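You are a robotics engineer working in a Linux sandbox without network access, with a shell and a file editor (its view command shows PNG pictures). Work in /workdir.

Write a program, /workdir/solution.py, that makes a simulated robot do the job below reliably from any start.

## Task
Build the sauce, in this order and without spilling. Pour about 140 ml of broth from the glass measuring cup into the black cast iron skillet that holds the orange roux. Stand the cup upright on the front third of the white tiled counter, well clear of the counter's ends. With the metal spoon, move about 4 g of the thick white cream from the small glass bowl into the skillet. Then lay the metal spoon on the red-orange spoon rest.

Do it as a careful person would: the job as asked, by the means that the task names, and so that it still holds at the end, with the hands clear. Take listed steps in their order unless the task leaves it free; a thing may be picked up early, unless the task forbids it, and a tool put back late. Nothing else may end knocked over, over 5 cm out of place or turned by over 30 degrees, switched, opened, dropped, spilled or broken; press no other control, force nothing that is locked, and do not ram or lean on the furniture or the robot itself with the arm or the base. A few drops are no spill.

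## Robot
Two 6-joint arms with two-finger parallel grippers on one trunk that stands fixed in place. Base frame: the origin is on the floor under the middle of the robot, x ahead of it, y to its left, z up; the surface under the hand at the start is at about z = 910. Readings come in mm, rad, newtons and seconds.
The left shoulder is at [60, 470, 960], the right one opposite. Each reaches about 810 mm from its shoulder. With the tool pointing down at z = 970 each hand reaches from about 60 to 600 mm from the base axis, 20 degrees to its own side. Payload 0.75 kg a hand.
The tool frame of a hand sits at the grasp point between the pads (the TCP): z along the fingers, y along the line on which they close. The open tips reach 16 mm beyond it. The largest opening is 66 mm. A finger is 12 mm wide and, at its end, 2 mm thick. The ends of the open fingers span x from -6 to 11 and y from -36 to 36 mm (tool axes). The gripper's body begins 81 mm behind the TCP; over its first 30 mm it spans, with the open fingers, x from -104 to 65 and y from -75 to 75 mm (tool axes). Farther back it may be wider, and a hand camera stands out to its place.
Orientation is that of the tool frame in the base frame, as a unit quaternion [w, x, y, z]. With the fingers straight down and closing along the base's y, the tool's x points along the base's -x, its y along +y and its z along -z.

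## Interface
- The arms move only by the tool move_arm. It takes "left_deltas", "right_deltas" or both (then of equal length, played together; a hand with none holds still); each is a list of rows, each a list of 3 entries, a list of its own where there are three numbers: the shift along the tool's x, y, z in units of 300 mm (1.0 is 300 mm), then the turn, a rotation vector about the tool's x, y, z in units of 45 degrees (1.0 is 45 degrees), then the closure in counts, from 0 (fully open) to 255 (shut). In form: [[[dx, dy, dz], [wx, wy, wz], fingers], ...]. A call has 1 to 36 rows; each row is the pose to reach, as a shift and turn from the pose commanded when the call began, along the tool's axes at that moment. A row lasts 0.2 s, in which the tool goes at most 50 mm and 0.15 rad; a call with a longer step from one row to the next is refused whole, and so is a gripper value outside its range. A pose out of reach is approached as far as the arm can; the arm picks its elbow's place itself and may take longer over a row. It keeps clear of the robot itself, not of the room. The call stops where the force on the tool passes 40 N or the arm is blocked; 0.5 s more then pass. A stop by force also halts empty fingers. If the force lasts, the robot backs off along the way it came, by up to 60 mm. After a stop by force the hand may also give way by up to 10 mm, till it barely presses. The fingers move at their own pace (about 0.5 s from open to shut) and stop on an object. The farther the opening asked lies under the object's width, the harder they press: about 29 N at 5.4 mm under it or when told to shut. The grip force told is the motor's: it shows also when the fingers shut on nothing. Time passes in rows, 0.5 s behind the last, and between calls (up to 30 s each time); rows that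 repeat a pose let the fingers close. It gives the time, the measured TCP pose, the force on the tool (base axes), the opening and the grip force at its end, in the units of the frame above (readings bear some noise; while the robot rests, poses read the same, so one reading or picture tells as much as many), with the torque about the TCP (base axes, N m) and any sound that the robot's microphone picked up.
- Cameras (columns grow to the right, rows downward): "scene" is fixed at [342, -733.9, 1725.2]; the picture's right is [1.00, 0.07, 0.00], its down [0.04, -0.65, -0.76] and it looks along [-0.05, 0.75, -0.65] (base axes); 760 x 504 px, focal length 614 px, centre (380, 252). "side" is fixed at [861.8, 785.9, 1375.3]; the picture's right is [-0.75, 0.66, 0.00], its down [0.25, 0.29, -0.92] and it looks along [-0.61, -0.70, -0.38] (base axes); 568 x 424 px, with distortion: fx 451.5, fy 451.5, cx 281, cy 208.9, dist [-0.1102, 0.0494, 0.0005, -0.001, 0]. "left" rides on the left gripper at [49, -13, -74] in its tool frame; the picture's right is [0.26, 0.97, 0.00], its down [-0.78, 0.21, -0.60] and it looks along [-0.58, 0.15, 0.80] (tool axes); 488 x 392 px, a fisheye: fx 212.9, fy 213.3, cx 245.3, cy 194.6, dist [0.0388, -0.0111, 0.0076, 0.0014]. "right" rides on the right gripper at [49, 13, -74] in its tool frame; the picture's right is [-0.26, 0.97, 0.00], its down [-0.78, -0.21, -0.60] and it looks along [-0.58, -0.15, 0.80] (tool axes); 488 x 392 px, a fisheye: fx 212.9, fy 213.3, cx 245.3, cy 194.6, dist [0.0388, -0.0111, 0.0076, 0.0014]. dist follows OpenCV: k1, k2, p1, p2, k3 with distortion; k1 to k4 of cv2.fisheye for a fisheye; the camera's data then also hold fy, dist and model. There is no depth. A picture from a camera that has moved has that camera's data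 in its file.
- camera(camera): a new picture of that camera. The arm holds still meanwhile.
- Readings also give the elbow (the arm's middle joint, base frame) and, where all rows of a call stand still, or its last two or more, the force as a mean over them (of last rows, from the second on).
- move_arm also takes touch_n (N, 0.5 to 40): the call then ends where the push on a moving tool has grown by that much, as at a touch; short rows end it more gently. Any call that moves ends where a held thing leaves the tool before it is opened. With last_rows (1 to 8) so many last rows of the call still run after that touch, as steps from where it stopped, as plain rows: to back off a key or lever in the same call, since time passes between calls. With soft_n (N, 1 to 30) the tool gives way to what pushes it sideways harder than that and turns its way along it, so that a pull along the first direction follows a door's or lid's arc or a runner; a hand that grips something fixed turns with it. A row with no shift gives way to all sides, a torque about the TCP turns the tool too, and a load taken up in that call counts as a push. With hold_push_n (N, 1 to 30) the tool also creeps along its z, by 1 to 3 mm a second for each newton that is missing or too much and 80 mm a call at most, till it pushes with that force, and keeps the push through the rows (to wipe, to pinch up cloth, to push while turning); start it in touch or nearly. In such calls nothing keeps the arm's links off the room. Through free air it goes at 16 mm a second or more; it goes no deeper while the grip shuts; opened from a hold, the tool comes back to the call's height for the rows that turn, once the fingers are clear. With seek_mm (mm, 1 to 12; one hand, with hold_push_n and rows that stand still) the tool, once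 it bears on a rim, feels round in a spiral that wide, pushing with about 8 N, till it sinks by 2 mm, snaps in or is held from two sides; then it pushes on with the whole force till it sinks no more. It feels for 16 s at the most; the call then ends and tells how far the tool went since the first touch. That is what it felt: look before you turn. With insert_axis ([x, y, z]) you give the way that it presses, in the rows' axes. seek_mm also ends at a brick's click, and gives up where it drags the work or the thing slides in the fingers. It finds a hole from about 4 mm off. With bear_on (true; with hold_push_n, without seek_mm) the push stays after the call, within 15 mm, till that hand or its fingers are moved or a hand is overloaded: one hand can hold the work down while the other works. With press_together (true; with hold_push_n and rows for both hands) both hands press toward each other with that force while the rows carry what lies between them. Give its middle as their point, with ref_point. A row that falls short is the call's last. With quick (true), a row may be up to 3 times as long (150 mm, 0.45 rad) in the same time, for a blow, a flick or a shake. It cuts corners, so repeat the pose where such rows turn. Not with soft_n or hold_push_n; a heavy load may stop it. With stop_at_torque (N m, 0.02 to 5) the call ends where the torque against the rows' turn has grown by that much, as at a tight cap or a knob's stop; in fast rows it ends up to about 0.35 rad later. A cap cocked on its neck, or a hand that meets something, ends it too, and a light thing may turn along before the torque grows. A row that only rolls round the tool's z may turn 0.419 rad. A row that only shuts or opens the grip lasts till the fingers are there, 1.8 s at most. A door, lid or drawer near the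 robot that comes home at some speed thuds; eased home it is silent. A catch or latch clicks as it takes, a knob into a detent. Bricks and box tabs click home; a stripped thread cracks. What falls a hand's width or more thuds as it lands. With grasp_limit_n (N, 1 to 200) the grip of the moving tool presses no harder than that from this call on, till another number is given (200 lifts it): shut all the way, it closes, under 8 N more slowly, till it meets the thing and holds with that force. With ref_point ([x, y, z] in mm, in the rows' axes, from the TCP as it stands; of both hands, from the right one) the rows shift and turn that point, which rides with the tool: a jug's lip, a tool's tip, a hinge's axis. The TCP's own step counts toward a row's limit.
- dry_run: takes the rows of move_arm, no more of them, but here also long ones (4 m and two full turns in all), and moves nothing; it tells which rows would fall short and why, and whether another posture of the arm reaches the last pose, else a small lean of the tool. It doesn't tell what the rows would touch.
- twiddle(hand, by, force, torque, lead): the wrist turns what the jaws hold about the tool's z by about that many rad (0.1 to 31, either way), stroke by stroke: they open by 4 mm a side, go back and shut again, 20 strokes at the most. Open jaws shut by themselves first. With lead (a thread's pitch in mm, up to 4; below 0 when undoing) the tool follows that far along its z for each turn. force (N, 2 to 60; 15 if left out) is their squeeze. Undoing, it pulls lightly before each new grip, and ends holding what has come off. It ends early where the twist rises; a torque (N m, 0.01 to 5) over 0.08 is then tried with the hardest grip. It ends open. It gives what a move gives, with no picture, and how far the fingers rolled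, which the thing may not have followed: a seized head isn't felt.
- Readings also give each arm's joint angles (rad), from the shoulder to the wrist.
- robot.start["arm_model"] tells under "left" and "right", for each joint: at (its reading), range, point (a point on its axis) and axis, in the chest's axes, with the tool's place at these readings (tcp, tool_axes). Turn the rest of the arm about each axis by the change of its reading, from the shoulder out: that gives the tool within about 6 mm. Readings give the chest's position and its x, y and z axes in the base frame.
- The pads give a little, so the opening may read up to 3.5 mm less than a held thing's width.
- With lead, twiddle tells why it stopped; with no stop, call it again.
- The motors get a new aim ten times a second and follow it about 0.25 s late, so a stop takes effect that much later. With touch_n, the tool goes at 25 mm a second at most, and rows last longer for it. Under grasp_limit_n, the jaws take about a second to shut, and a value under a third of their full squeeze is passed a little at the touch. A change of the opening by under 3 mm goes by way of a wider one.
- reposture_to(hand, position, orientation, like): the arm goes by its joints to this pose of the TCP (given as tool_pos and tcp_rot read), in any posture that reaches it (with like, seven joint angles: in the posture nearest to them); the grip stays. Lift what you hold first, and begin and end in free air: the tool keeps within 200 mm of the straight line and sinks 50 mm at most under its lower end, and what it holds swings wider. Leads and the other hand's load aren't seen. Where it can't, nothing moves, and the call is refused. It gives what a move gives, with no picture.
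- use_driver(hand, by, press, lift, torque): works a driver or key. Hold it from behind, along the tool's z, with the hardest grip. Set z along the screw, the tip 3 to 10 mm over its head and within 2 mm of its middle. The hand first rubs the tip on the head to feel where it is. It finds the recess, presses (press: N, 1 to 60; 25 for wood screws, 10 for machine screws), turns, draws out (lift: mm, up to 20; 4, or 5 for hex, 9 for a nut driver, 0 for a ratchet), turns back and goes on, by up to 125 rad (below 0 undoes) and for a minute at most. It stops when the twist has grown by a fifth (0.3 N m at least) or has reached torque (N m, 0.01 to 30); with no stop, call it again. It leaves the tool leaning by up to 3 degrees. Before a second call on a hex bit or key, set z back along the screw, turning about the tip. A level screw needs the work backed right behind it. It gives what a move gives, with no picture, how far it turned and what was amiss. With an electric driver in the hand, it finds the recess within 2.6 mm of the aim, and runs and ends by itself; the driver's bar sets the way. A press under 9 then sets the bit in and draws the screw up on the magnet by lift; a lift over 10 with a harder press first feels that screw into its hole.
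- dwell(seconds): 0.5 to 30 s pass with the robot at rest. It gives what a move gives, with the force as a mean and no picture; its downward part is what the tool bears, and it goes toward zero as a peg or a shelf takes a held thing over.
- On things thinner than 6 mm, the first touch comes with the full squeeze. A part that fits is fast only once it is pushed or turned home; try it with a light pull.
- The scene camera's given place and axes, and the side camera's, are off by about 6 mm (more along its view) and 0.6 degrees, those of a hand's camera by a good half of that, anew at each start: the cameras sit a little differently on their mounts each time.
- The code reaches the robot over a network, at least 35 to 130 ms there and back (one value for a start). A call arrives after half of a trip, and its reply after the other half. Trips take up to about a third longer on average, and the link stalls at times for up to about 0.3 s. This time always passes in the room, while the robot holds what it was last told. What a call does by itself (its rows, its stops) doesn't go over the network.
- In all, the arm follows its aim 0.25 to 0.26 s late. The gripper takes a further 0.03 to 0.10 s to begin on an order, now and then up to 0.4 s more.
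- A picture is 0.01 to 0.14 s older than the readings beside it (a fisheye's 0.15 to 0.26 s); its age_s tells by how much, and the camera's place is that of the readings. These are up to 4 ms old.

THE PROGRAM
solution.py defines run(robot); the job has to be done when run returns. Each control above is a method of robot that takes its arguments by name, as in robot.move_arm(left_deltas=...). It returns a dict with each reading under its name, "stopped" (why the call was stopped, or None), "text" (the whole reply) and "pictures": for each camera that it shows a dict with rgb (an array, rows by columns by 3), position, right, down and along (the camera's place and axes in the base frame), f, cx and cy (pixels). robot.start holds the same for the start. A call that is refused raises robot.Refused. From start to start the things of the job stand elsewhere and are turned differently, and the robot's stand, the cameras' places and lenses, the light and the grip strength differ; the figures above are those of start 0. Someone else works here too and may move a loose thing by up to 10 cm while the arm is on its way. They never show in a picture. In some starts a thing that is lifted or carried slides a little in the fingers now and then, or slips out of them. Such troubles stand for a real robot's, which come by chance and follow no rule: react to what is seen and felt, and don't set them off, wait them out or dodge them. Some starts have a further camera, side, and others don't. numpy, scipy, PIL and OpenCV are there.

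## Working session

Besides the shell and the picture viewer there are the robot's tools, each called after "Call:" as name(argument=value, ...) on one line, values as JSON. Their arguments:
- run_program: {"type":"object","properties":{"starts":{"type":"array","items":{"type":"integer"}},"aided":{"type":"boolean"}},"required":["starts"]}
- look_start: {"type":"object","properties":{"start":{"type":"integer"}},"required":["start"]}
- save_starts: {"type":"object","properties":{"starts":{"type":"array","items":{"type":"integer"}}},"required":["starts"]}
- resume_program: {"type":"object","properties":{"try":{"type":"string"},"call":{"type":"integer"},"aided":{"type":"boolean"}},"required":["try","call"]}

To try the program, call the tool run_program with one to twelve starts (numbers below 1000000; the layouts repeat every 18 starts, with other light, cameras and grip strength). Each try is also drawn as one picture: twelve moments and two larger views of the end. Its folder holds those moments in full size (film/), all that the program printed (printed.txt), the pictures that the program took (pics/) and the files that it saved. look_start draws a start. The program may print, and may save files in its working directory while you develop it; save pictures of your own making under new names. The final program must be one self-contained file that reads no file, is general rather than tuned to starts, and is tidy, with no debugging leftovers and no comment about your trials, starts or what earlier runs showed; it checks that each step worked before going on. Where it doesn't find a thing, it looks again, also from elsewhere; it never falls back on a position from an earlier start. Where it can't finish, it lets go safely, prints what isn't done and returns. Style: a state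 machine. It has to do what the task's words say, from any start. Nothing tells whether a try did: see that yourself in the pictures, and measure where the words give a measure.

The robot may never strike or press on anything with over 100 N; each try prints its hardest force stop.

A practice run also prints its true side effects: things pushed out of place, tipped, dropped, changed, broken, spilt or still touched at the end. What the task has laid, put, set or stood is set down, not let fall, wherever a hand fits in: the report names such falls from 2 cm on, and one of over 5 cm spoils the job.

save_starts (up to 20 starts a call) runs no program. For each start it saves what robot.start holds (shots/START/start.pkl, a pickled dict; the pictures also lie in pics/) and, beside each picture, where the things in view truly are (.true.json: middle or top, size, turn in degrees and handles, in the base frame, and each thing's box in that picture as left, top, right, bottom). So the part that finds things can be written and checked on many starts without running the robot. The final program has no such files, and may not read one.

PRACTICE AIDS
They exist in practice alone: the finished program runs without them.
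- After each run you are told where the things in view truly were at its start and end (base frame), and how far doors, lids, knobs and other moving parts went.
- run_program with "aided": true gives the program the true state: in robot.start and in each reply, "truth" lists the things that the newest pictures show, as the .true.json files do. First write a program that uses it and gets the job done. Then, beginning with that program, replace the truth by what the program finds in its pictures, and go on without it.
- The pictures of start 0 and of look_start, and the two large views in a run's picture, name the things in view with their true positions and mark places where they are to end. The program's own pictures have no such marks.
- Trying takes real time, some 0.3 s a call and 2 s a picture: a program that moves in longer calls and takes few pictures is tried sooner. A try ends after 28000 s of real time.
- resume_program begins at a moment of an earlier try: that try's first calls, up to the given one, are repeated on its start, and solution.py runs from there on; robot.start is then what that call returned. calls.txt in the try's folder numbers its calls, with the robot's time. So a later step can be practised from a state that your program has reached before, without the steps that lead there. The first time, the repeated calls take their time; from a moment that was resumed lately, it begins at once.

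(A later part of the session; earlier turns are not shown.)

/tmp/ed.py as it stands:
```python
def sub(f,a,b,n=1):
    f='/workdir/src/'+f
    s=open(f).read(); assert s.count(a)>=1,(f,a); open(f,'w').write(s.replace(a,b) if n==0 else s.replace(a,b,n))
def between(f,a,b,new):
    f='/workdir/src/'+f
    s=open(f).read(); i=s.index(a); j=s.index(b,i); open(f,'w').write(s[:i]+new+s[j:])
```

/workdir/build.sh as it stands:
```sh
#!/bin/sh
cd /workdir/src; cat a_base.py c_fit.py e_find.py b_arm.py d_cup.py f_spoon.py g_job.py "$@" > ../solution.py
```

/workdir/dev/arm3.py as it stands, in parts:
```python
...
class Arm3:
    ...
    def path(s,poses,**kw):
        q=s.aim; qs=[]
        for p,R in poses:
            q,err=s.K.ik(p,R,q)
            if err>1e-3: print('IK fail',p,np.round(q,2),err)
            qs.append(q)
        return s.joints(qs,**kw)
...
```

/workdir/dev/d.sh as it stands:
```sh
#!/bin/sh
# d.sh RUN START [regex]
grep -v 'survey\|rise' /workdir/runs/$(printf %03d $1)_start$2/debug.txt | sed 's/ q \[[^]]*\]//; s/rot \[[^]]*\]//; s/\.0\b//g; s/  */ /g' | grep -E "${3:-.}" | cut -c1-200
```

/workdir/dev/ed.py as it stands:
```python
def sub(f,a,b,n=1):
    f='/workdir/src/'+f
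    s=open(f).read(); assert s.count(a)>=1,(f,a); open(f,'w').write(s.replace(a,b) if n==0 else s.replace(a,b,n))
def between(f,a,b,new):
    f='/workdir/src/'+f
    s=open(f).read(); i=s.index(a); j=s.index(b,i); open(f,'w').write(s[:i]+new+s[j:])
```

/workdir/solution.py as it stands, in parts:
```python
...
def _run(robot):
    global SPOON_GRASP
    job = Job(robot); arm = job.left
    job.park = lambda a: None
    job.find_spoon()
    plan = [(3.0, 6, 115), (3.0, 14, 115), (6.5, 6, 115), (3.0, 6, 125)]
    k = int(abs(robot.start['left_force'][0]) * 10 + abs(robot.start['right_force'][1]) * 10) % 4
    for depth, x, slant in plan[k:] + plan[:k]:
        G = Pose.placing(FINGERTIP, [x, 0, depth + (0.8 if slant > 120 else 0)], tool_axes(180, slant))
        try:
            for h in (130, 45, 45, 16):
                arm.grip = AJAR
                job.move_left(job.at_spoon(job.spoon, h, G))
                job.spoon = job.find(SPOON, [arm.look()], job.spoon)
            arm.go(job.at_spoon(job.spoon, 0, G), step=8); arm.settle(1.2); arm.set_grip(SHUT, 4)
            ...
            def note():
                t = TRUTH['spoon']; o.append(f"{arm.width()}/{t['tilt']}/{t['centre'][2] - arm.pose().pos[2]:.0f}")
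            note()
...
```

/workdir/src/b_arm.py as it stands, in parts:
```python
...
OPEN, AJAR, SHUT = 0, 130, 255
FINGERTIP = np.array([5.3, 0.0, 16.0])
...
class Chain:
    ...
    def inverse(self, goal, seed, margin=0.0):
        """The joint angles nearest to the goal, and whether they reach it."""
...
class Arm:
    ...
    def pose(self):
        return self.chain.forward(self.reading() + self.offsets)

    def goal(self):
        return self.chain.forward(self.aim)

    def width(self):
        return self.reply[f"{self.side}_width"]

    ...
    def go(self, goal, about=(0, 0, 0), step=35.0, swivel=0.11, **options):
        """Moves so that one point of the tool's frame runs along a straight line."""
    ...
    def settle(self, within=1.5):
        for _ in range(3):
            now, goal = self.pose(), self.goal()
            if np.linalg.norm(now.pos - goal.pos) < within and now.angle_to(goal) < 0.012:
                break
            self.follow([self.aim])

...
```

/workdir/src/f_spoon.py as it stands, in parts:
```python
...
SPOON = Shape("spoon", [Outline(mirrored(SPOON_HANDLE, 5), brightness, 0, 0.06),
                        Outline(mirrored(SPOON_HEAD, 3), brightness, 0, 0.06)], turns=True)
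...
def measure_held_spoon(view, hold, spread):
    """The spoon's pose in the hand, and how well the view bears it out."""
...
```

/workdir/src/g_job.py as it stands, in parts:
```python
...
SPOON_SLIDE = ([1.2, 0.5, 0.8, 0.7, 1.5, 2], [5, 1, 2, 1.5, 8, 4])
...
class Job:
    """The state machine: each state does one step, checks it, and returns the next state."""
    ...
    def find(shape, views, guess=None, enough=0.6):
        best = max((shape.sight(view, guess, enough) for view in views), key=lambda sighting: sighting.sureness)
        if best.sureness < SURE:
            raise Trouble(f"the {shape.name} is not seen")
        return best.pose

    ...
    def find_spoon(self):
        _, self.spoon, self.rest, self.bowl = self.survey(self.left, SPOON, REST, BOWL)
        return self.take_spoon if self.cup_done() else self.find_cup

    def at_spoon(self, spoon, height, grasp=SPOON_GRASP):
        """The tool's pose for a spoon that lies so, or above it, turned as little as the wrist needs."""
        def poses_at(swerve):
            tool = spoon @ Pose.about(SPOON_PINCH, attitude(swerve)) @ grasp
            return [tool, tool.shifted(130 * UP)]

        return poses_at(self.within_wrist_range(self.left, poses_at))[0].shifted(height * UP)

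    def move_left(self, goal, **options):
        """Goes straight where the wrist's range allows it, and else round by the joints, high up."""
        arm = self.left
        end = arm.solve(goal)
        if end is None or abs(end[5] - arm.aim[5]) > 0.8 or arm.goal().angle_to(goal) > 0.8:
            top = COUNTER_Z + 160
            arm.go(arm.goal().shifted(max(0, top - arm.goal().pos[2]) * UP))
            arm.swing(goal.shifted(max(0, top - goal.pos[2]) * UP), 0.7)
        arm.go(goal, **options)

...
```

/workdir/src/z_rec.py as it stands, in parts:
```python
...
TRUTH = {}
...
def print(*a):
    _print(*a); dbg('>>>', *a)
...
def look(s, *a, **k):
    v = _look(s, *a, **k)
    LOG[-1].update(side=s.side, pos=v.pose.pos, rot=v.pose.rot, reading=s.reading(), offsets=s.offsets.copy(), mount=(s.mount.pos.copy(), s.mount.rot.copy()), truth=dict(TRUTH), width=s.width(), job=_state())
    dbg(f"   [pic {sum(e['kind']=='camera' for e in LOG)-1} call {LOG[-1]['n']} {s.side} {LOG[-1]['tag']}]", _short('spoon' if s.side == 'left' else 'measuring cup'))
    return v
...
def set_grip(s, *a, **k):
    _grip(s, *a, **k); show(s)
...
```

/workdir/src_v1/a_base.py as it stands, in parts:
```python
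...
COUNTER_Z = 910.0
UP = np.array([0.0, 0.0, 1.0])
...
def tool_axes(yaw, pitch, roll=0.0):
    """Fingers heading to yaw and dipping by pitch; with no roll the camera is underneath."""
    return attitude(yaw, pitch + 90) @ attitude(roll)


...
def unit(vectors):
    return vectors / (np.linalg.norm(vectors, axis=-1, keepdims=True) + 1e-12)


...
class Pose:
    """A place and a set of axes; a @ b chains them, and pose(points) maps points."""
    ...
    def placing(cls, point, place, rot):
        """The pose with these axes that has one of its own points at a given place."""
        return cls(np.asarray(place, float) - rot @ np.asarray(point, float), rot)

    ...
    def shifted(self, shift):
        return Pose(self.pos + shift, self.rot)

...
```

Call:
run_program(starts=[10,14,16,18,22,27,25], aided=true)

```text
start 10: the program ran to its end; ended at 25 s after 13 calls; force stops 0; side effects: none; picture: runs/037_start10/film.png
truly, at the start (base frame, mm): measuring cup middle [420.0, -260.0, 959.0], turned -135.0 degrees; cast iron skillet middle [365.0, -85.0, 935.0], turned -135.0 degrees; front counter top [400.0, -170.0, 910.0], turned -90.0 degrees; spoon middle [370.0, 313.0, 919.0], turned 169.0 degrees; prep bowl middle [430.0, 160.0, 932.0], turned -90.0 degrees; spoon rest middle [398.0, 423.0, 917.0], turned 87.0 degrees; roasted chilli middle [596.0, -491.0, 938.0], turned -52.0 degrees; roasted chilli middle [593.0, -596.0, 938.0], turned 50.0 degrees; roasted chilli middle [666.0, -511.0, 939.0], turned -110.0 degrees; roasted chilli middle [659.0, -625.0, 938.0], turned 125.0 degrees
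truly, at the end (base frame, mm): measuring cup middle [420.0, -260.0, 959.0], turned -135.0 degrees; cast iron skillet middle [365.0, -85.0, 935.0], turned -135.0 degrees; front counter top [400.0, -170.0, 910.0], turned -90.0 degrees; spoon middle [370.0, 313.0, 919.0], turned 169.0 degrees; prep bowl middle [430.0, 160.0, 932.0], turned -90.0 degrees; spoon rest middle [398.0, 423.0, 917.0], turned 87.0 degrees; roasted chilli middle [596.0, -491.0, 938.0], turned -52.0 degrees; roasted chilli middle [593.0, -596.0, 938.0], turned 50.0 degrees; sausage slice middle [695.0, 377.0, 935.0], turned -23.0 degrees; sausage half slice middle [706.0, 312.0, 935.0], turned -178.0 degrees; sausage half slice middle [711.0, 356.0, 934.0], turned 100.0 degrees; sausage slice middle [722.0, 395.0, 934.0], turned 44.0 degrees; sausage half slice middle [727.0, 304.0, 935.0], turned 178.0 degrees; shrimp piece middle [720.0, 245.0, 936.0], turned 179.0 degrees; roasted chilli middle [666.0, -511.0, 939.0], turned -110.0 degrees; sausage slice middle [729.0, 399.0, 941.0], turned -156.0 degrees
truly, parts that move: top drawer slides from 0 (shut) to 475 (open) mm: 0 at the start, 0 to 0 on the way, 0 at the end
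t(job.at_spoon(job.spoon, h, G))
    ~~~~~~~~~~~~~^^^^^^^^^^^^^^^^^^^^^^^^^^^^^^^
  File "solution.py", line 1215, in move_left
    arm.swing(goal.shifted(max(0, top - goal.pos[2]) * UP), 0.7)
    ~~~~~~~~~^^^^^^^^^^^^^^^^^^^^^^^^^^^^^^^^^^^^^^^^^^^^^^^^^^^
  File "solution.py", line 699, in swing
    raise Trouble(f"the {self.side} arm cannot reach {np.round(goal.pos)}")
<run_path>.Trouble: the left arm cannot reach [ 376.  315. 1070.]

During handling of the above exception, another exception occurred:

Traceback (most recent call last):
  File "solution.py", line 1481, in run
    _run(Recorder(robot))
    ~~~~^^^^^^^^^^^^^^^^^
  File "solution.py", line 1517, in _run
    print('T', depth, x, slant, t, ' '.join(o)); arm.set_grip(OPEN); job.rise(arm)
                                            ^
UnboundLocalError: cannot access local variable 'o' where it is not associated with a value

wall 70 began 21:25:23

start 14: the program ran to its end; ended at 187 s after 124 calls; force stops 0; side effects: dessert spoon was dropped, not set down; picture: runs/037_start14/film.png
truly, at the start (base frame, mm): measuring cup middle [420.0, -210.0, 959.0], turned -135.0 degrees; cast iron skillet middle [365.0, -35.0, 935.0], turned -135.0 degrees; front counter top [400.0, -120.0, 910.0], turned -90.0 degrees; spoon middle [443.0, 355.0, 919.0], turned -23.0 degrees; prep bowl middle [430.0, 210.0, 932.0], turned -90.0 degrees; spoon rest middle [410.0, 485.0, 917.0], turned -90.0 degrees; roasted chilli middle [596.0, -441.0, 938.0], turned -52.0 degrees; roasted chilli middle [593.0, -546.0, 938.0], turned 50.0 degrees; roasted chilli middle [666.0, -461.0, 939.0], turned -110.0 degrees; roasted chilli middle [659.0, -575.0, 938.0], turned 125.0 degrees; wooden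 board middle [665.0, -565.0, 919.0], turned -89.0 degrees
truly, at the end (base frame, mm): measuring cup middle [420.0, -210.0, 959.0], turned -135.0 degrees; cast iron skillet middle [365.0, -35.0, 935.0], turned -135.0 degrees; front counter top [400.0, -120.0, 910.0], turned -90.0 degrees; spoon middle [440.0, 351.0, 919.0], turned -24.0 degrees; prep bowl middle [430.0, 210.0, 932.0], turned -90.0 degrees; spoon rest middle [410.0, 485.0, 917.0], turned -90.0 degrees; roasted chilli middle [596.0, -441.0, 938.0], turned -52.0 degrees; roasted chilli middle [593.0, -546.0, 938.0], turned 50.0 degrees; sausage half slice middle [706.0, 362.0, 935.0], turned -178.0 degrees; sausage slice middle [695.0, 427.0, 935.0], turned -23.0 degrees; sausage half slice middle [711.0, 406.0, 934.0], turned 100.0 degrees; shrimp piece middle [720.0, 295.0, 936.0], turned 179.0 degrees; sausage half slice middle [727.0, 354.0, 935.0], turned 178.0 degrees; shrimp piece middle [728.0, 278.0, 935.0], turned 176.0 degrees; roasted chilli middle [666.0, -461.0, 939.0], turned -110.0 degrees; shrimp piece middle [734.0, 311.0, 936.0], turned 179.0 degrees
truly, parts that move: top drawer slides from 0 (shut) to 475 (open) mm: 0 at the start, 0 to 0 on the way, 0 at the end
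T 3.0 14 115 the left arm cannot reach [ 444.  325. 1023.] 3.2/7/-5 3.2/8/-6 3.2/8/-6
T 6.5 6 115 the left arm cannot reach [ 435.  328. 1026.] 5.3/8/-6 5.3/8/-7 5.3/8/-7
T 3.0 6 125 the spoon is not seen 5.3/8/-6 5.3/8/-7 5.3/8/-7
T 3.0 6 115 the spoon is not seen 5.3/8/-6 5.3/8/-7 5.3/8/-7
wall 488 began 21:26:19

start 16: the program ran to its end; ended at 255 s after 132 calls; force stops 0; side effects: none; picture: runs/037_start16/film.png
truly, at the start (base frame, mm): measuring cup middle [420.0, -360.0, 959.0], turned -135.0 degrees; cast iron skillet middle [365.0, -185.0, 935.0], turned -135.0 degrees; front counter top [400.0, -270.0, 910.0], turned -90.0 degrees; spoon middle [364.0, 165.0, 919.0], turned -7.0 degrees; prep bowl middle [430.0, 60.0, 932.0], turned -90.0 degrees; spoon rest middle [410.0, 335.0, 917.0], turned -90.0 degrees
truly, at the end (base frame, mm): measuring cup middle [420.0, -360.0, 959.0], turned -135.0 degrees; cast iron skillet middle [365.0, -185.0, 935.0], turned -135.0 degrees; front counter top [400.0, -270.0, 910.0], turned -90.0 degrees; spoon middle [355.0, 169.0, 919.0], turned -7.0 degrees; prep bowl middle [430.0, 60.0, 932.0], turned -90.0 degrees; spoon rest middle [410.0, 335.0, 917.0], turned -90.0 degrees; top drawer middle [506.0, 280.0, 780.0], slid to 0.0 (shut 0.0, open 475.0); sausage half slice middle [706.0, 212.0, 935.0], turned -178.0 degrees; sausage slice middle [695.0, 276.0, 935.0], turned -23.0 degrees; second drawer middle [506.0, 280.0, 636.0], slid to 0.0 (shut 0.0, open 475.0); shrimp piece middle [720.0, 145.0, 936.0], turned 179.0 degrees; sausage half slice middle [711.0, 256.0, 934.0], turned 100.0 degrees; sausage half slice middle [727.0, 204.0, 935.0], turned 178.0 degrees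; shrimp piece middle [728.0, 128.0, 935.0], turned 176.0 degrees; shrimp piece middle [724.0, 91.0, 935.0], turned -102.0 degrees; shrimp piece middle [734.0, 161.0, 936.0], turned 179.0 degrees
truly, parts that move: stove oven dial turns from 0 (shut) to 260 (open) degrees: 0 at the start, 0 to 0 on the way, 0 at the end; top drawer slides from 0 (shut) to 475 (open) mm: 0 at the start, 0 to 0 on the way, 0 at the end; second drawer slides from 0 (shut) to 475 (open) mm: 0 at the start, 0 to 0 on the way, 0 at the end
RES 3.0 6 115 4.3/10/-6 4.0/9/-6 4.0/9/-5 4.0/9/-5 4.0/9/-5 4.0/9/-5 4.0/9/-6 4.0/9/-5 4.0/9/-5 4.0/9/-5 4.0/10/-5 4.0/9/-5 4.0/10/-5 4.0/10/-5
RES 3.0 14 115 3.2/6/-6 3.2/7/-5 3.2/6/-7 3.2/6/-6 3.2/6/-6 3.2/6/-6 3.2/6/-6 3.2/6/-5 3.2/6/-6 3.2/6/-6 3.2/6/-6 3.2/6/-6 3.2/7/-6 3.2/6/-6
T 6.5 6 115 the left arm was stopped (stopped in row 6 (left hand): the held thing left the tool; the commanded pose is now the measured one) 5.8/2/-8
RES 3.0 6 125 5.0/8/-5 5.0/8/-5 5.0/8/-5 5.0/7/-4 5.4/7/-5 5.4/7/-5 5.4/7/-5 5.0/7/-5 5.0/7/-6 5.4/7/-5 5.4/6/-5 5.4/7/-5 5.4/7/-4 5.4/3/-5
wall 620 began 21:26:36

start 18: the program ran to its end; ended at 155 s after 80 calls; force stops 1, the hardest at 40 N; side effects: none; picture: runs/037_start18/film.png
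truly, at the start (base frame, mm): measuring cup middle [370.0, -210.0, 959.0], turned -135.0 degrees; cast iron skillet middle [315.0, -35.0, 935.0], turned -135.0 degrees; front counter top [350.0, -120.0, 910.0], turned -90.0 degrees; spoon middle [343.0, 369.0, 919.0], turned 171.0 degrees; prep bowl middle [380.0, 210.0, 932.0], turned -90.0 degrees; spoon rest middle [360.0, 485.0, 917.0], turned -90.0 degrees; roasted chilli middle [546.0, -441.0, 938.0], turned -52.0 degrees; roasted chilli middle [543.0, -546.0, 938.0], turned 50.0 degrees; roasted chilli middle [616.0, -461.0, 939.0], turned -110.0 degrees; roasted chilli middle [609.0, -575.0, 938.0], turned 125.0 degrees; wooden board middle [615.0, -565.0, 919.0], turned -89.0 degrees; roasted chilli middle [684.0, -439.0, 936.0], turned -78.0 degrees; roasted chilli middle [678.0, -562.0, 937.0], turned 68.0 degrees
truly, at the end (base frame, mm): measuring cup middle [370.0, -210.0, 959.0], turned -135.0 degrees; cast iron skillet middle [315.0, -35.0, 935.0], turned -135.0 degrees; front counter top [350.0, -120.0, 910.0], turned -90.0 degrees; spoon middle [345.0, 375.0, 919.0], turned 170.0 degrees; prep bowl middle [380.0, 210.0, 932.0], turned -90.0 degrees; spoon rest middle [360.0, 485.0, 917.0], turned -90.0 degrees; sausage slice middle [645.0, 427.0, 935.0], turned -23.0 degrees; sausage half slice middle [656.0, 362.0, 935.0], turned -178.0 degrees; sausage half slice middle [661.0, 406.0, 934.0], turned 100.0 degrees; sausage half slice middle [677.0, 354.0, 935.0], turned 178.0 degrees; shrimp piece middle [670.0, 295.0, 936.0], turned 179.0 degrees; sausage slice middle [672.0, 445.0, 934.0], turned 44.0 degrees; sausage slice middle [679.0, 449.0, 941.0], turned -156.0 degrees; sausage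 slice middle [688.0, 403.0, 941.0], turned 3.0 degrees; shrimp piece middle [684.0, 311.0, 936.0], turned 179.0 degrees; shrimp piece middle [678.0, 278.0, 935.0], turned 176.0 degrees
truly, parts that move: top drawer slides from 0 (shut) to 475 (open) mm: 0 at the start, 0 to 0 on the way, 0 at the end
RES 3.0 6 115 4.6/7/-9 4.4/8/-9 4.4/8/-9 4.4/8/-10 4.4/9/-9 4.4/9/-9 4.4/10/-9 4.4/10/-10 4.4/10/-9 4.4/11/-10 4.4/11/-9 4.4/11/-9 4.4/11/-9 4.2/11/-9
RES 3.0 14 115 25.4/14/-10 3.4/5/-10 3.4/6/-10 3.4/6/-11 3.4/6/-10 3.4/6/-11 3.4/6/-10 3.4/6/-11 3.4/6/-10 3.4/7/-11 3.4/6/-10 3.4/6/-11 3.4/6/-10 3.4/7/-10
T 6.5 6 115 the spoon is not seen 25.4/14/-10 3.4/5/-10 3.4/6/-10 3.4/6/-11 3.4/6/-10 3.4/6/-11 3.4/6/-10 3.4/6/-11 3.4/6/-10 3.4/7/-11 3.4/6/-10 3.4/6/-11 3.4/6/-10 3.4/7/-10
^^^^^^^
  File "solution.py", line 1517, in _run
    print('T', depth, x, slant, t, ' '.join(o)); arm.set_grip(OPEN); job.rise(arm)
                                                                     ~~~~~~~~^^^^^
  File "solution.py", line 959, in rise
    arm.go(arm.goal().shifted(max(0, COUNTER_Z + 220 - arm.goal().pos[2]) * UP))
    ~~~~~~^^^^^^^^^^^^^^^^^^^^^^^^^^^^^^^^^^^^^^^^^^^^^^^^^^^^^^^^^^^^^^^^^^^^^^
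  File "solution.py", line 692, in go
    self.trace([Pose.placing(about, a + (b - a) * t, start.rot @ turn(twist * t)) for t in ease(count)],
    ~~~~~~~~~~^^^^^^^^^^^^^^^^^^^^^^^^^^^^^^^^^^^^^^^^^^^^^^^^^^^^^^^^^^^^^^^^^^^^^^^^^^^^^^^^^^^^^^^^^^
               **options)
               ^^^^^^^^^^
  File "solution.py", line 682, in trace
    raise Trouble(f"the {self.side} arm cannot reach {np.round(pose.pos)}")
<run_path>.Trouble: the left arm cannot reach [ 383.  374. 1119.]

wall 346 began 21:25:10

start 22: the program ran to its end; ended at 248 s after 134 calls; force stops 0; side effects: dessert spoon was dropped, not set down; picture: runs/037_start22/film.png
truly, at the start (base frame, mm): measuring cup middle [370.0, -210.0, 959.0], turned -135.0 degrees; cast iron skillet middle [315.0, -35.0, 935.0], turned -135.0 degrees; front counter top [350.0, -120.0, 910.0], turned -90.0 degrees; spoon middle [297.0, 334.0, 919.0], turned 4.0 degrees; prep bowl middle [380.0, 210.0, 932.0], turned -90.0 degrees; spoon rest middle [385.0, 520.0, 917.0], turned 137.0 degrees; roasted chilli middle [546.0, -441.0, 938.0], turned -52.0 degrees; roasted chilli middle [543.0, -546.0, 938.0], turned 50.0 degrees; roasted chilli middle [616.0, -461.0, 939.0], turned -110.0 degrees; roasted chilli middle [609.0, -575.0, 938.0], turned 125.0 degrees; wooden board middle [615.0, -565.0, 919.0], turned -89.0 degrees; top drawer middle [455.0, 430.0, 780.0], slid to 0.0 (shut 0.0, open 475.0); roasted chilli middle [684.0, -439.0, 936.0], turned -78.0 degrees; sausage half slice middle [656.0, 362.0, 935.0], turned -178.0 degrees; roasted chilli middle [678.0, -562.0, 937.0], turned 68.0 degrees; sausage slice middle [645.0, 427.0, 935.0], turned -23.0 degrees
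truly, at the end (base frame, mm): measuring cup middle [370.0, -210.0, 959.0], turned -135.0 degrees; cast iron skillet middle [315.0, -35.0, 935.0], turned -135.0 degrees; front counter top [350.0, -120.0, 910.0], turned -90.0 degrees; spoon middle [303.0, 342.0, 919.0], turned -33.0 degrees; prep bowl middle [380.0, 210.0, 932.0], turned -90.0 degrees; spoon rest middle [385.0, 520.0, 917.0], turned 137.0 degrees; roasted chilli middle [546.0, -441.0, 938.0], turned -52.0 degrees; roasted chilli middle [543.0, -546.0, 938.0], turned 50.0 degrees; sausage half slice middle [656.0, 362.0, 935.0], turned -178.0 degrees; sausage slice middle [645.0, 427.0, 935.0], turned -23.0 degrees; sausage half slice middle [661.0, 406.0, 934.0], turned 100.0 degrees; shrimp piece middle [670.0, 295.0, 936.0], turned 179.0 degrees; roasted chilli middle [616.0, -461.0, 939.0], turned -110.0 degrees; sausage half slice middle [677.0, 354.0, 935.0], turned 178.0 degrees; shrimp piece middle [678.0, 278.0, 935.0], turned 176.0 degrees; shrimp piece middle [684.0, 311.0, 936.0], turned 179.0 degrees
truly, parts that move: top drawer slides from 0 (shut) to 475 (open) mm: 0 at the start, 0 to 0 on the way, 0 at the end; second drawer slides from 0 (shut) to 475 (open) mm: 0 at the start, 0 to 0 on the way, 0 at the end
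RES 3.0 6 125 5.2/9/-7 5.2/9/-6 5.2/10/-7 5.2/10/-8 4.9/10/-7 4.9/10/-7 4.9/10/-7 4.9/10/-7 4.9/10/-6 4.9/10/-7 4.9/9/-6 4.9/10/-8 4.9/10/-7 4.9/10/-8
RES 3.0 6 115 5.2/14/-10 5.2/14/-9 5.2/14/-10 5.2/15/-10 5.2/15/-9 5.2/15/-10 5.2/15/-10 5.2/16/-10 5.2/15/-9 5.2/16/-10 5.2/16/-9 5.2/16/-10 1.2/91/-2
T 3.0 14 115 the left arm cannot reach [ 304.  316. 1026.] 3.2/10/-8 3.2/11/-7 3.2/10/-7
T 6.5 6 115 the left arm cannot reach [ 299.  324. 1029.] 5.8/2/-10 5.8/2/-10 5.8/2/-10
wall 593 began 21:26:37

start 27: the program ran to its end; ended at 222 s after 113 calls; force stops 0; side effects: none; picture: runs/037_start27/film.png
truly, at the start (base frame, mm): measuring cup middle [370.0, -160.0, 959.0], turned -135.0 degrees; cast iron skillet middle [315.0, 15.0, 935.0], turned -135.0 degrees; front counter top [350.0, -70.0, 910.0], turned -90.0 degrees; spoon middle [319.0, 386.0, 919.0], turned -162.0 degrees; prep bowl middle [380.0, 260.0, 932.0], turned -90.0 degrees; spoon rest middle [370.0, 557.0, 917.0], turned 128.0 degrees; roasted chilli middle [543.0, -496.0, 938.0], turned 50.0 degrees; roasted chilli middle [546.0, -391.0, 938.0], turned -52.0 degrees; sausage slice middle [645.0, 477.0, 935.0], turned -23.0 degrees; roasted chilli middle [609.0, -525.0, 938.0], turned 125.0 degrees; roasted chilli middle [616.0, -411.0, 939.0], turned -110.0 degrees; sausage half slice middle [656.0, 412.0, 935.0], turned -178.0 degrees; sausage half slice middle [661.0, 456.0, 934.0], turned 100.0 degrees; wooden board middle [615.0, -515.0, 919.0], turned -89.0 degrees; sausage slice middle [672.0, 495.0, 934.0], turned 44.0 degrees; sausage slice middle [679.0, 499.0, 941.0], turned -156.0 degrees
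truly, at the end (base frame, mm): measuring cup middle [370.0, -160.0, 959.0], turned -135.0 degrees; cast iron skillet middle [315.0, 15.0, 935.0], turned -135.0 degrees; front counter top [350.0, -70.0, 910.0], turned -90.0 degrees; spoon middle [382.0, 432.0, 919.0], turned -163.0 degrees; prep bowl middle [380.0, 260.0, 932.0], turned -90.0 degrees; spoon rest middle [370.0, 557.0, 917.0], turned 128.0 degrees; sausage slice middle [645.0, 477.0, 935.0], turned -23.0 degrees; sausage half slice middle [656.0, 412.0, 935.0], turned -178.0 degrees; sausage half slice middle [661.0, 456.0, 934.0], turned 100.0 degrees; sausage slice middle [672.0, 495.0, 934.0], turned 44.0 degrees; sausage half slice middle [677.0, 404.0, 935.0], turned 178.0 degrees; sausage slice middle [679.0, 499.0, 941.0], turned -156.0 degrees; shrimp piece middle [670.0, 345.0, 936.0], turned 179.0 degrees; sausage slice middle [688.0, 453.0, 941.0], turned 3.0 degrees; roasted chilli middle [543.0, -496.0, 938.0], turned 50.0 degrees; sausage slice middle [676.0, 536.0, 934.0], turned 111.0 degrees
RES 3.0 6 125 5.1/12/-9 5.1/11/-8 5.1/11/-10 5.1/12/-9 5.1/6/-8 5.1/7/-8 5.1/6/-8 5.1/4/-9 5.1/3/-8 5.1/3/-9 5.1/3/-8 5.1/3/-9 5.1/3/-9 5.1/3/-9
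RES 3.0 6 115 5.1/1/-9 5.1/1/-9 5.1/1/-9 5.1/1/-9 5.1/1/-8 5.1/1/-8 4.1/4/-8 4.1/5/-8 4.1/6/-8 4.1/6/-8 4.1/7/-9 3.7/5/-8 3.7/4/-8 3.7/5/-8
RES 3.0 14 115 3.1/1/-9 3.1/2/-9 3.1/1/-9 3.1/1/-9 3.1/1/-9 3.1/1/-9 3.1/1/-9 3.1/1/-9 3.1/1/-8 3.1/1/-8 3.1/2/-9 3.1/1/-9 3.1/1/-9 3.1/2/-9
T 6.5 6 115 the left arm was stopped (stopped in row 6 (left hand): the held thing left the tool; the commanded pose is now the measured one) 5.4/0/-11
^^^^^^^
  File "solution.py", line 1517, in _run
    print('T', depth, x, slant, t, ' '.join(o)); arm.set_grip(OPEN); job.rise(arm)
                                                                     ~~~~~~~~^^^^^
  File "solution.py", line 959, in rise
    arm.go(arm.goal().shifted(max(0, COUNTER_Z + 220 - arm.goal().pos[2]) * UP))
    ~~~~~~^^^^^^^^^^^^^^^^^^^^^^^^^^^^^^^^^^^^^^^^^^^^^^^^^^^^^^^^^^^^^^^^^^^^^^
  File "solution.py", line 692, in go
    self.trace([Pose.placing(about, a + (b - a) * t, start.rot @ turn(twist * t)) for t in ease(count)],
    ~~~~~~~~~~^^^^^^^^^^^^^^^^^^^^^^^^^^^^^^^^^^^^^^^^^^^^^^^^^^^^^^^^^^^^^^^^^^^^^^^^^^^^^^^^^^^^^^^^^^
               **options)
               ^^^^^^^^^^
  File "solution.py", line 682, in trace
    raise Trouble(f"the {self.side} arm cannot reach {np.round(pose.pos)}")
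<run_path>.Trouble: the left arm cannot reach [ 404.  437. 1117.]

wall 545 began 21:25:25

start 25: the program ran to its end; ended at 64 s after 42 calls; force stops 0; side effects: none; picture: runs/037_start25/film.png
truly, at the start (base frame, mm): measuring cup middle [370.0, -210.0, 959.0], turned -135.0 degrees; cast iron skillet middle [315.0, -35.0, 935.0], turned -135.0 degrees; front counter top [350.0, -120.0, 910.0], turned -90.0 degrees; spoon middle [365.0, 367.0, 919.0], turned 167.0 degrees; prep bowl middle [380.0, 210.0, 932.0], turned -90.0 degrees; spoon rest middle [360.0, 485.0, 917.0], turned -90.0 degrees; roasted chilli middle [546.0, -441.0, 938.0], turned -52.0 degrees; roasted chilli middle [543.0, -546.0, 938.0], turned 50.0 degrees; roasted chilli middle [616.0, -461.0, 939.0], turned -110.0 degrees; roasted chilli middle [609.0, -575.0, 938.0], turned 125.0 degrees; wooden board middle [615.0, -565.0, 919.0], turned -89.0 degrees; roasted chilli middle [684.0, -439.0, 936.0], turned -78.0 degrees; roasted chilli middle [678.0, -562.0, 937.0], turned 68.0 degrees
truly, at the end (base frame, mm): measuring cup middle [370.0, -210.0, 959.0], turned -135.0 degrees; cast iron skillet middle [315.0, -35.0, 935.0], turned -135.0 degrees; front counter top [350.0, -120.0, 910.0], turned -90.0 degrees; spoon middle [364.0, 369.0, 919.0], turned 166.0 degrees; prep bowl middle [380.0, 210.0, 932.0], turned -90.0 degrees; spoon rest middle [360.0, 485.0, 917.0], turned -90.0 degrees; top drawer middle [455.0, 430.0, 780.0], slid to 0.0 (shut 0.0, open 475.0); sausage slice middle [645.0, 427.0, 935.0], turned -23.0 degrees; sausage half slice middle [656.0, 362.0, 935.0], turned -178.0 degrees; sausage half slice middle [661.0, 406.0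, 934.0], turned 100.0 degrees; shrimp piece middle [670.0, 295.0, 936.0], turned 179.0 degrees; sausage half slice middle [677.0, 354.0, 935.0], turned 178.0 degrees; sausage slice middle [672.0, 445.0, 934.0], turned 44.0 degrees; shrimp piece middle [684.0, 311.0, 936.0], turned 179.0 degrees; sausage slice middle [688.0, 403.0, 941.0], turned 3.0 degrees; sausage slice middle [679.0, 449.0, 941.0], turned -156.0 degrees
truly, parts that move: top drawer slides from 0 (shut) to 475 (open) mm: 0 at the start, 0 to 0 on the way, 0 at the end; second drawer slides from 0 (shut) to 475 (open) mm: 0 at the start, 0 to 0 on the way, 0 at the end
RES 3.0 6 115 3.6/1/-7 4.0/46/-2 3.6/47/-1
T 3.0 14 115 the spoon is not seen 3.6/1/-7 4.0/46/-2 3.6/47/-1
^^^^^^^
  File "solution.py", line 1517, in _run
    print('T', depth, x, slant, t, ' '.join(o)); arm.set_grip(OPEN); job.rise(arm)
                                                                     ~~~~~~~~^^^^^
  File "solution.py", line 959, in rise
    arm.go(arm.goal().shifted(max(0, COUNTER_Z + 220 - arm.goal().pos[2]) * UP))
    ~~~~~~^^^^^^^^^^^^^^^^^^^^^^^^^^^^^^^^^^^^^^^^^^^^^^^^^^^^^^^^^^^^^^^^^^^^^^
  File "solution.py", line 692, in go
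    self.trace([Pose.placing(about, a + (b - a) * t, start.rot @ turn(twist * t)) for t in ease(count)],
    ~~~~~~~~~~^^^^^^^^^^^^^^^^^^^^^^^^^^^^^^^^^^^^^^^^^^^^^^^^^^^^^^^^^^^^^^^^^^^^^^^^^^^^^^^^^^^^^^^^^^
               **options)
               ^^^^^^^^^^
  File "solution.py", line 682, in trace
    raise Trouble(f"the {self.side} arm cannot reach {np.round(pose.pos)}")
<run_path>.Trouble: the left arm cannot reach [ 388.  364. 1120.]

wall 162 began 21:25:23
```

```bash
cd /workdir; for s in 16 27 25; do echo == $s; dev/d.sh 37 $s | grep -B3 -A2 'left the tool' | cut -c1-220; done; dev/d.sh 37 22 | grep -B2 -A1 'w 1.2' | head; dev/d.sh 37 25 | tail -12 | head -8
```

```text
== 16
 [pic 17 call 82 left ] ([367, 167, 919], -5, 0, 910)
 #83 t=156.8 w3 l aim [369.1 161.5 927.3] err [-0.7 -0.4 0.9] F [2.1, -2.4, 6.9] w 32 ([367, 167, 919], -5, 0, 910)
 #84 t=158.3 w6 l aim [369.1 161.5 927.3] err [-0.6 -0.2 0.1] F [1.4, -4, 7.2] w 5.8 ([368, 167, 919], -5, 2, 909)
 # 85 ['stopped in row 6 (left hand): the held thing left the tool; the commanded pose is now the measured one']
>>> T 6.5 6 115 the left arm was stopped (stopped in row 6 (left hand): the held thing left the tool; the commanded pose is now the measured one) 5.8/2/-8
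 #86 t=162 w2 l aim [ 368.1 162.1 1023.4] err [0.3 0.2 0. ] F [1.2, -0.8, 2] w 65.9 ([356, 171, 919], -7, 4, 909)
 #101 t=189.1 w13 l move_left aim [ 360. 330. 1150.] err [ 0.5 -0.1 0.2] F [-9.1, 4, -8.6] w 32 ([356, 171, 919], -7, 4, 909)
== 27
 #108 t=214.2 w3 l aim [380.3 429.3 929.8] err [ 0.8 -0.2 1.2] F [3.8, -1.9, 4.6] w 32 ([369, 428, 919], -163, 0, 910)
 #109 t=215.1 w4 l aim [380.3 429.3 929.8] err [ 0.4 -0.1 0.8] F [2.9, -0.6, 6.1] w 32 ([369, 428, 919], -163, 0, 910)
 #110 t=216.7 w3 l aim [380.3 429.3 929.8] err [ 0.4 0.2 -0.1] F [8.3, -0.4, 10.8] w 5.4 ([369, 428, 919], -163, 0, 910)
 # 111 ['stopped in row 6 (left hand): the held thing left the tool; the commanded pose is now the measured one']
>>> T 6.5 6 115 the left arm was stopped (stopped in row 6 (left hand): the held thing left the tool; the commanded pose is now the measured one) 5.4/0/-11
 #112 t=220.9 w3 l aim [ 379.3 430.1 1027.3] err [-0. -0. -0.2] F [2.6, -0.4, 2.1] w 66 ([382, 432, 919], -163, 0, 910)
>>> ^^^^^^^
== 25
 #66 t=138.2 w8 l aim [ 296.2 338.5 1029.5] err [ 0.2 -0.4 -1.6] F [7.7, -9.9, 4.8] w 5.2 ([299, 334, 1019], 0, 16, 1005)
 #67 t=141.6 w7 l aim [ 296.2 268.5 1029.5] err [-0.9 -0.9 0.5] F [-5.5, 11.1, -7.4] w 5.2 ([297, 263, 1020], 0, 16, 1006)
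 #68 t=145 w10 l aim [ 296.2 338.5 1029.5] err [ 0.4 -0.3 0.6] F [7.9, -10.4, 4.2] w 1.2 ([298, 332, 1028], -9, 91, 1006)
>>> RES 3 6 115 5.2/14/-10 5.2/14/-9 5.2/14/-10 5.2/15/-10 5.2/15/-9 5.2/15/-10 5.2/15/-10 5.2/16/-10 5.2/15/-9 5.2/16/-10 5.2/16/-9 5.2/16/-10 1.2/91/-2
 #69 t=146.8 w4 l aim [296.2 338.5 951.5] err [0.3 0. 1.7] F [1.1, 0.9, 7.6] w 1.2 ([298, 332, 951], -8, 91, 928)
 #70 t=148.6 w4 l aim [296.2 338.5 928.5] err [ 0.2 -0. 0.6] F [1.3, 1, 8.4] w 1.2 ([297, 332, 926], -8, 91, 901)
 #71 t=150.8 w4 l aim [296.2 338.5 928.5] err [-0.3 -0. 0.3] F [-2.2, -0.8, 1] w 18.3 ([299, 337, 919], -30, 10, 906)
 ~~~~~~~~^^^^^
 arm.go(arm.goal().shifted(max(0, COUNTER_Z + 220 - arm.goal().pos[2]) * UP))
 ~~~~~~^^^^^^^^^^^^^^^^^^^^^^^^^^^^^^^^^^^^^^^^^^^^^^^^^^^^^^^^^^^^^^^^^^^^^^
 File "solution.py", line 692, in go
 self.trace([Pose.placing(about, a + (b - a) * t, start.rot @ turn(twist * t)) for t in ease(count)],
 ~~~~~~~~~~^^^^^^^^^^^^^^^^^^^^^^^^^^^^^^^^^^^^^^^^^^^^^^^^^^^^^^^^^^^^^^^^^^^^^^^^^^^^^^^^^^^^^^^^^^
 **options)
 ^^^^^^^^^^
```

```bash
cd /workdir; python - <<'E'
import sys; sys.path.insert(0,'dev')
from ed import *
sub('g_job.py','top = COUNTER_Z + 160\n','top = COUNTER_Z + 145\n')
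E
cat > src/x7.py <<'E'


def _run(robot):
    job = Job(robot); arm = job.left
    job.park = lambda a: None
    job.find_spoon()
    plan = [(4.5, 14), (7.5, 14), (4.5, 19), (3.5, 16)]
    k = int(abs(robot.start['left_force'][0]) * 10 + abs(robot.start['right_force'][1]) * 10) % 4
    for depth, x in plan[k:] + plan[:k]:
        G = Pose.placing(FINGERTIP, [x, 0, depth], tool_axes(180, 115)); o = []
        try:
            for h in (125, 45, 45, 16):
                arm.grip = AJAR
                job.move_left(job.at_spoon(job.spoon, h, G))
                job.spoon = job.find(SPOON, [arm.look()], job.spoon)
            arm.go(job.at_spoon(job.spoon, 0, G), step=8); arm.settle(1.2); arm.set_grip(SHUT, 4)
            base = arm.goal()
            def note():
                t = TRUTH['spoon']; o.append(f"{arm.width()}/{t['tilt']}/{t['centre'][2] - arm.pose().pos[2]:.0f}")
            note()
            arm.go(base.shifted(100 * UP)); note()
            way = unit((arm.chain.shoulder - base.pos) * [1, 1, 0])
            for i in range(10):
                arm.go(base.shifted(100 * UP + 70 * (i % 2 == 0) * way), step=10, hold=3); note()
                if TRUTH['spoon']['tilt'] > 22 or arm.width() < 1: break
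            h, s = measure_held_spoon(arm.look(), G.inverse(), SPOON_SLIDE[1])
            print('RES', depth, x, ' '.join(o[::2] + o[-1:]), 'ypr', np.round(Rotation.from_matrix((G @ h).rot).as_euler('ZYX', degrees=True)))
            arm.go(base.shifted(22 * UP)); arm.go(base.shifted(-0.5 * UP), step=8, learn=False)
            arm.set_grip(185); arm.go(arm.goal().shifted(30 * UP), step=15)
        except Trouble as t:
            print('T', depth, x, str(t)[:70], ' '.join(o)); arm.set_grip(OPEN)
            try:
                arm.go(arm.goal().shifted(max(0, 1040 - arm.goal().pos[2]) * UP)); job.find_spoon()
            except Trouble: break
E
./build.sh z_rec.py x7.py
```

```text
(no output)
```

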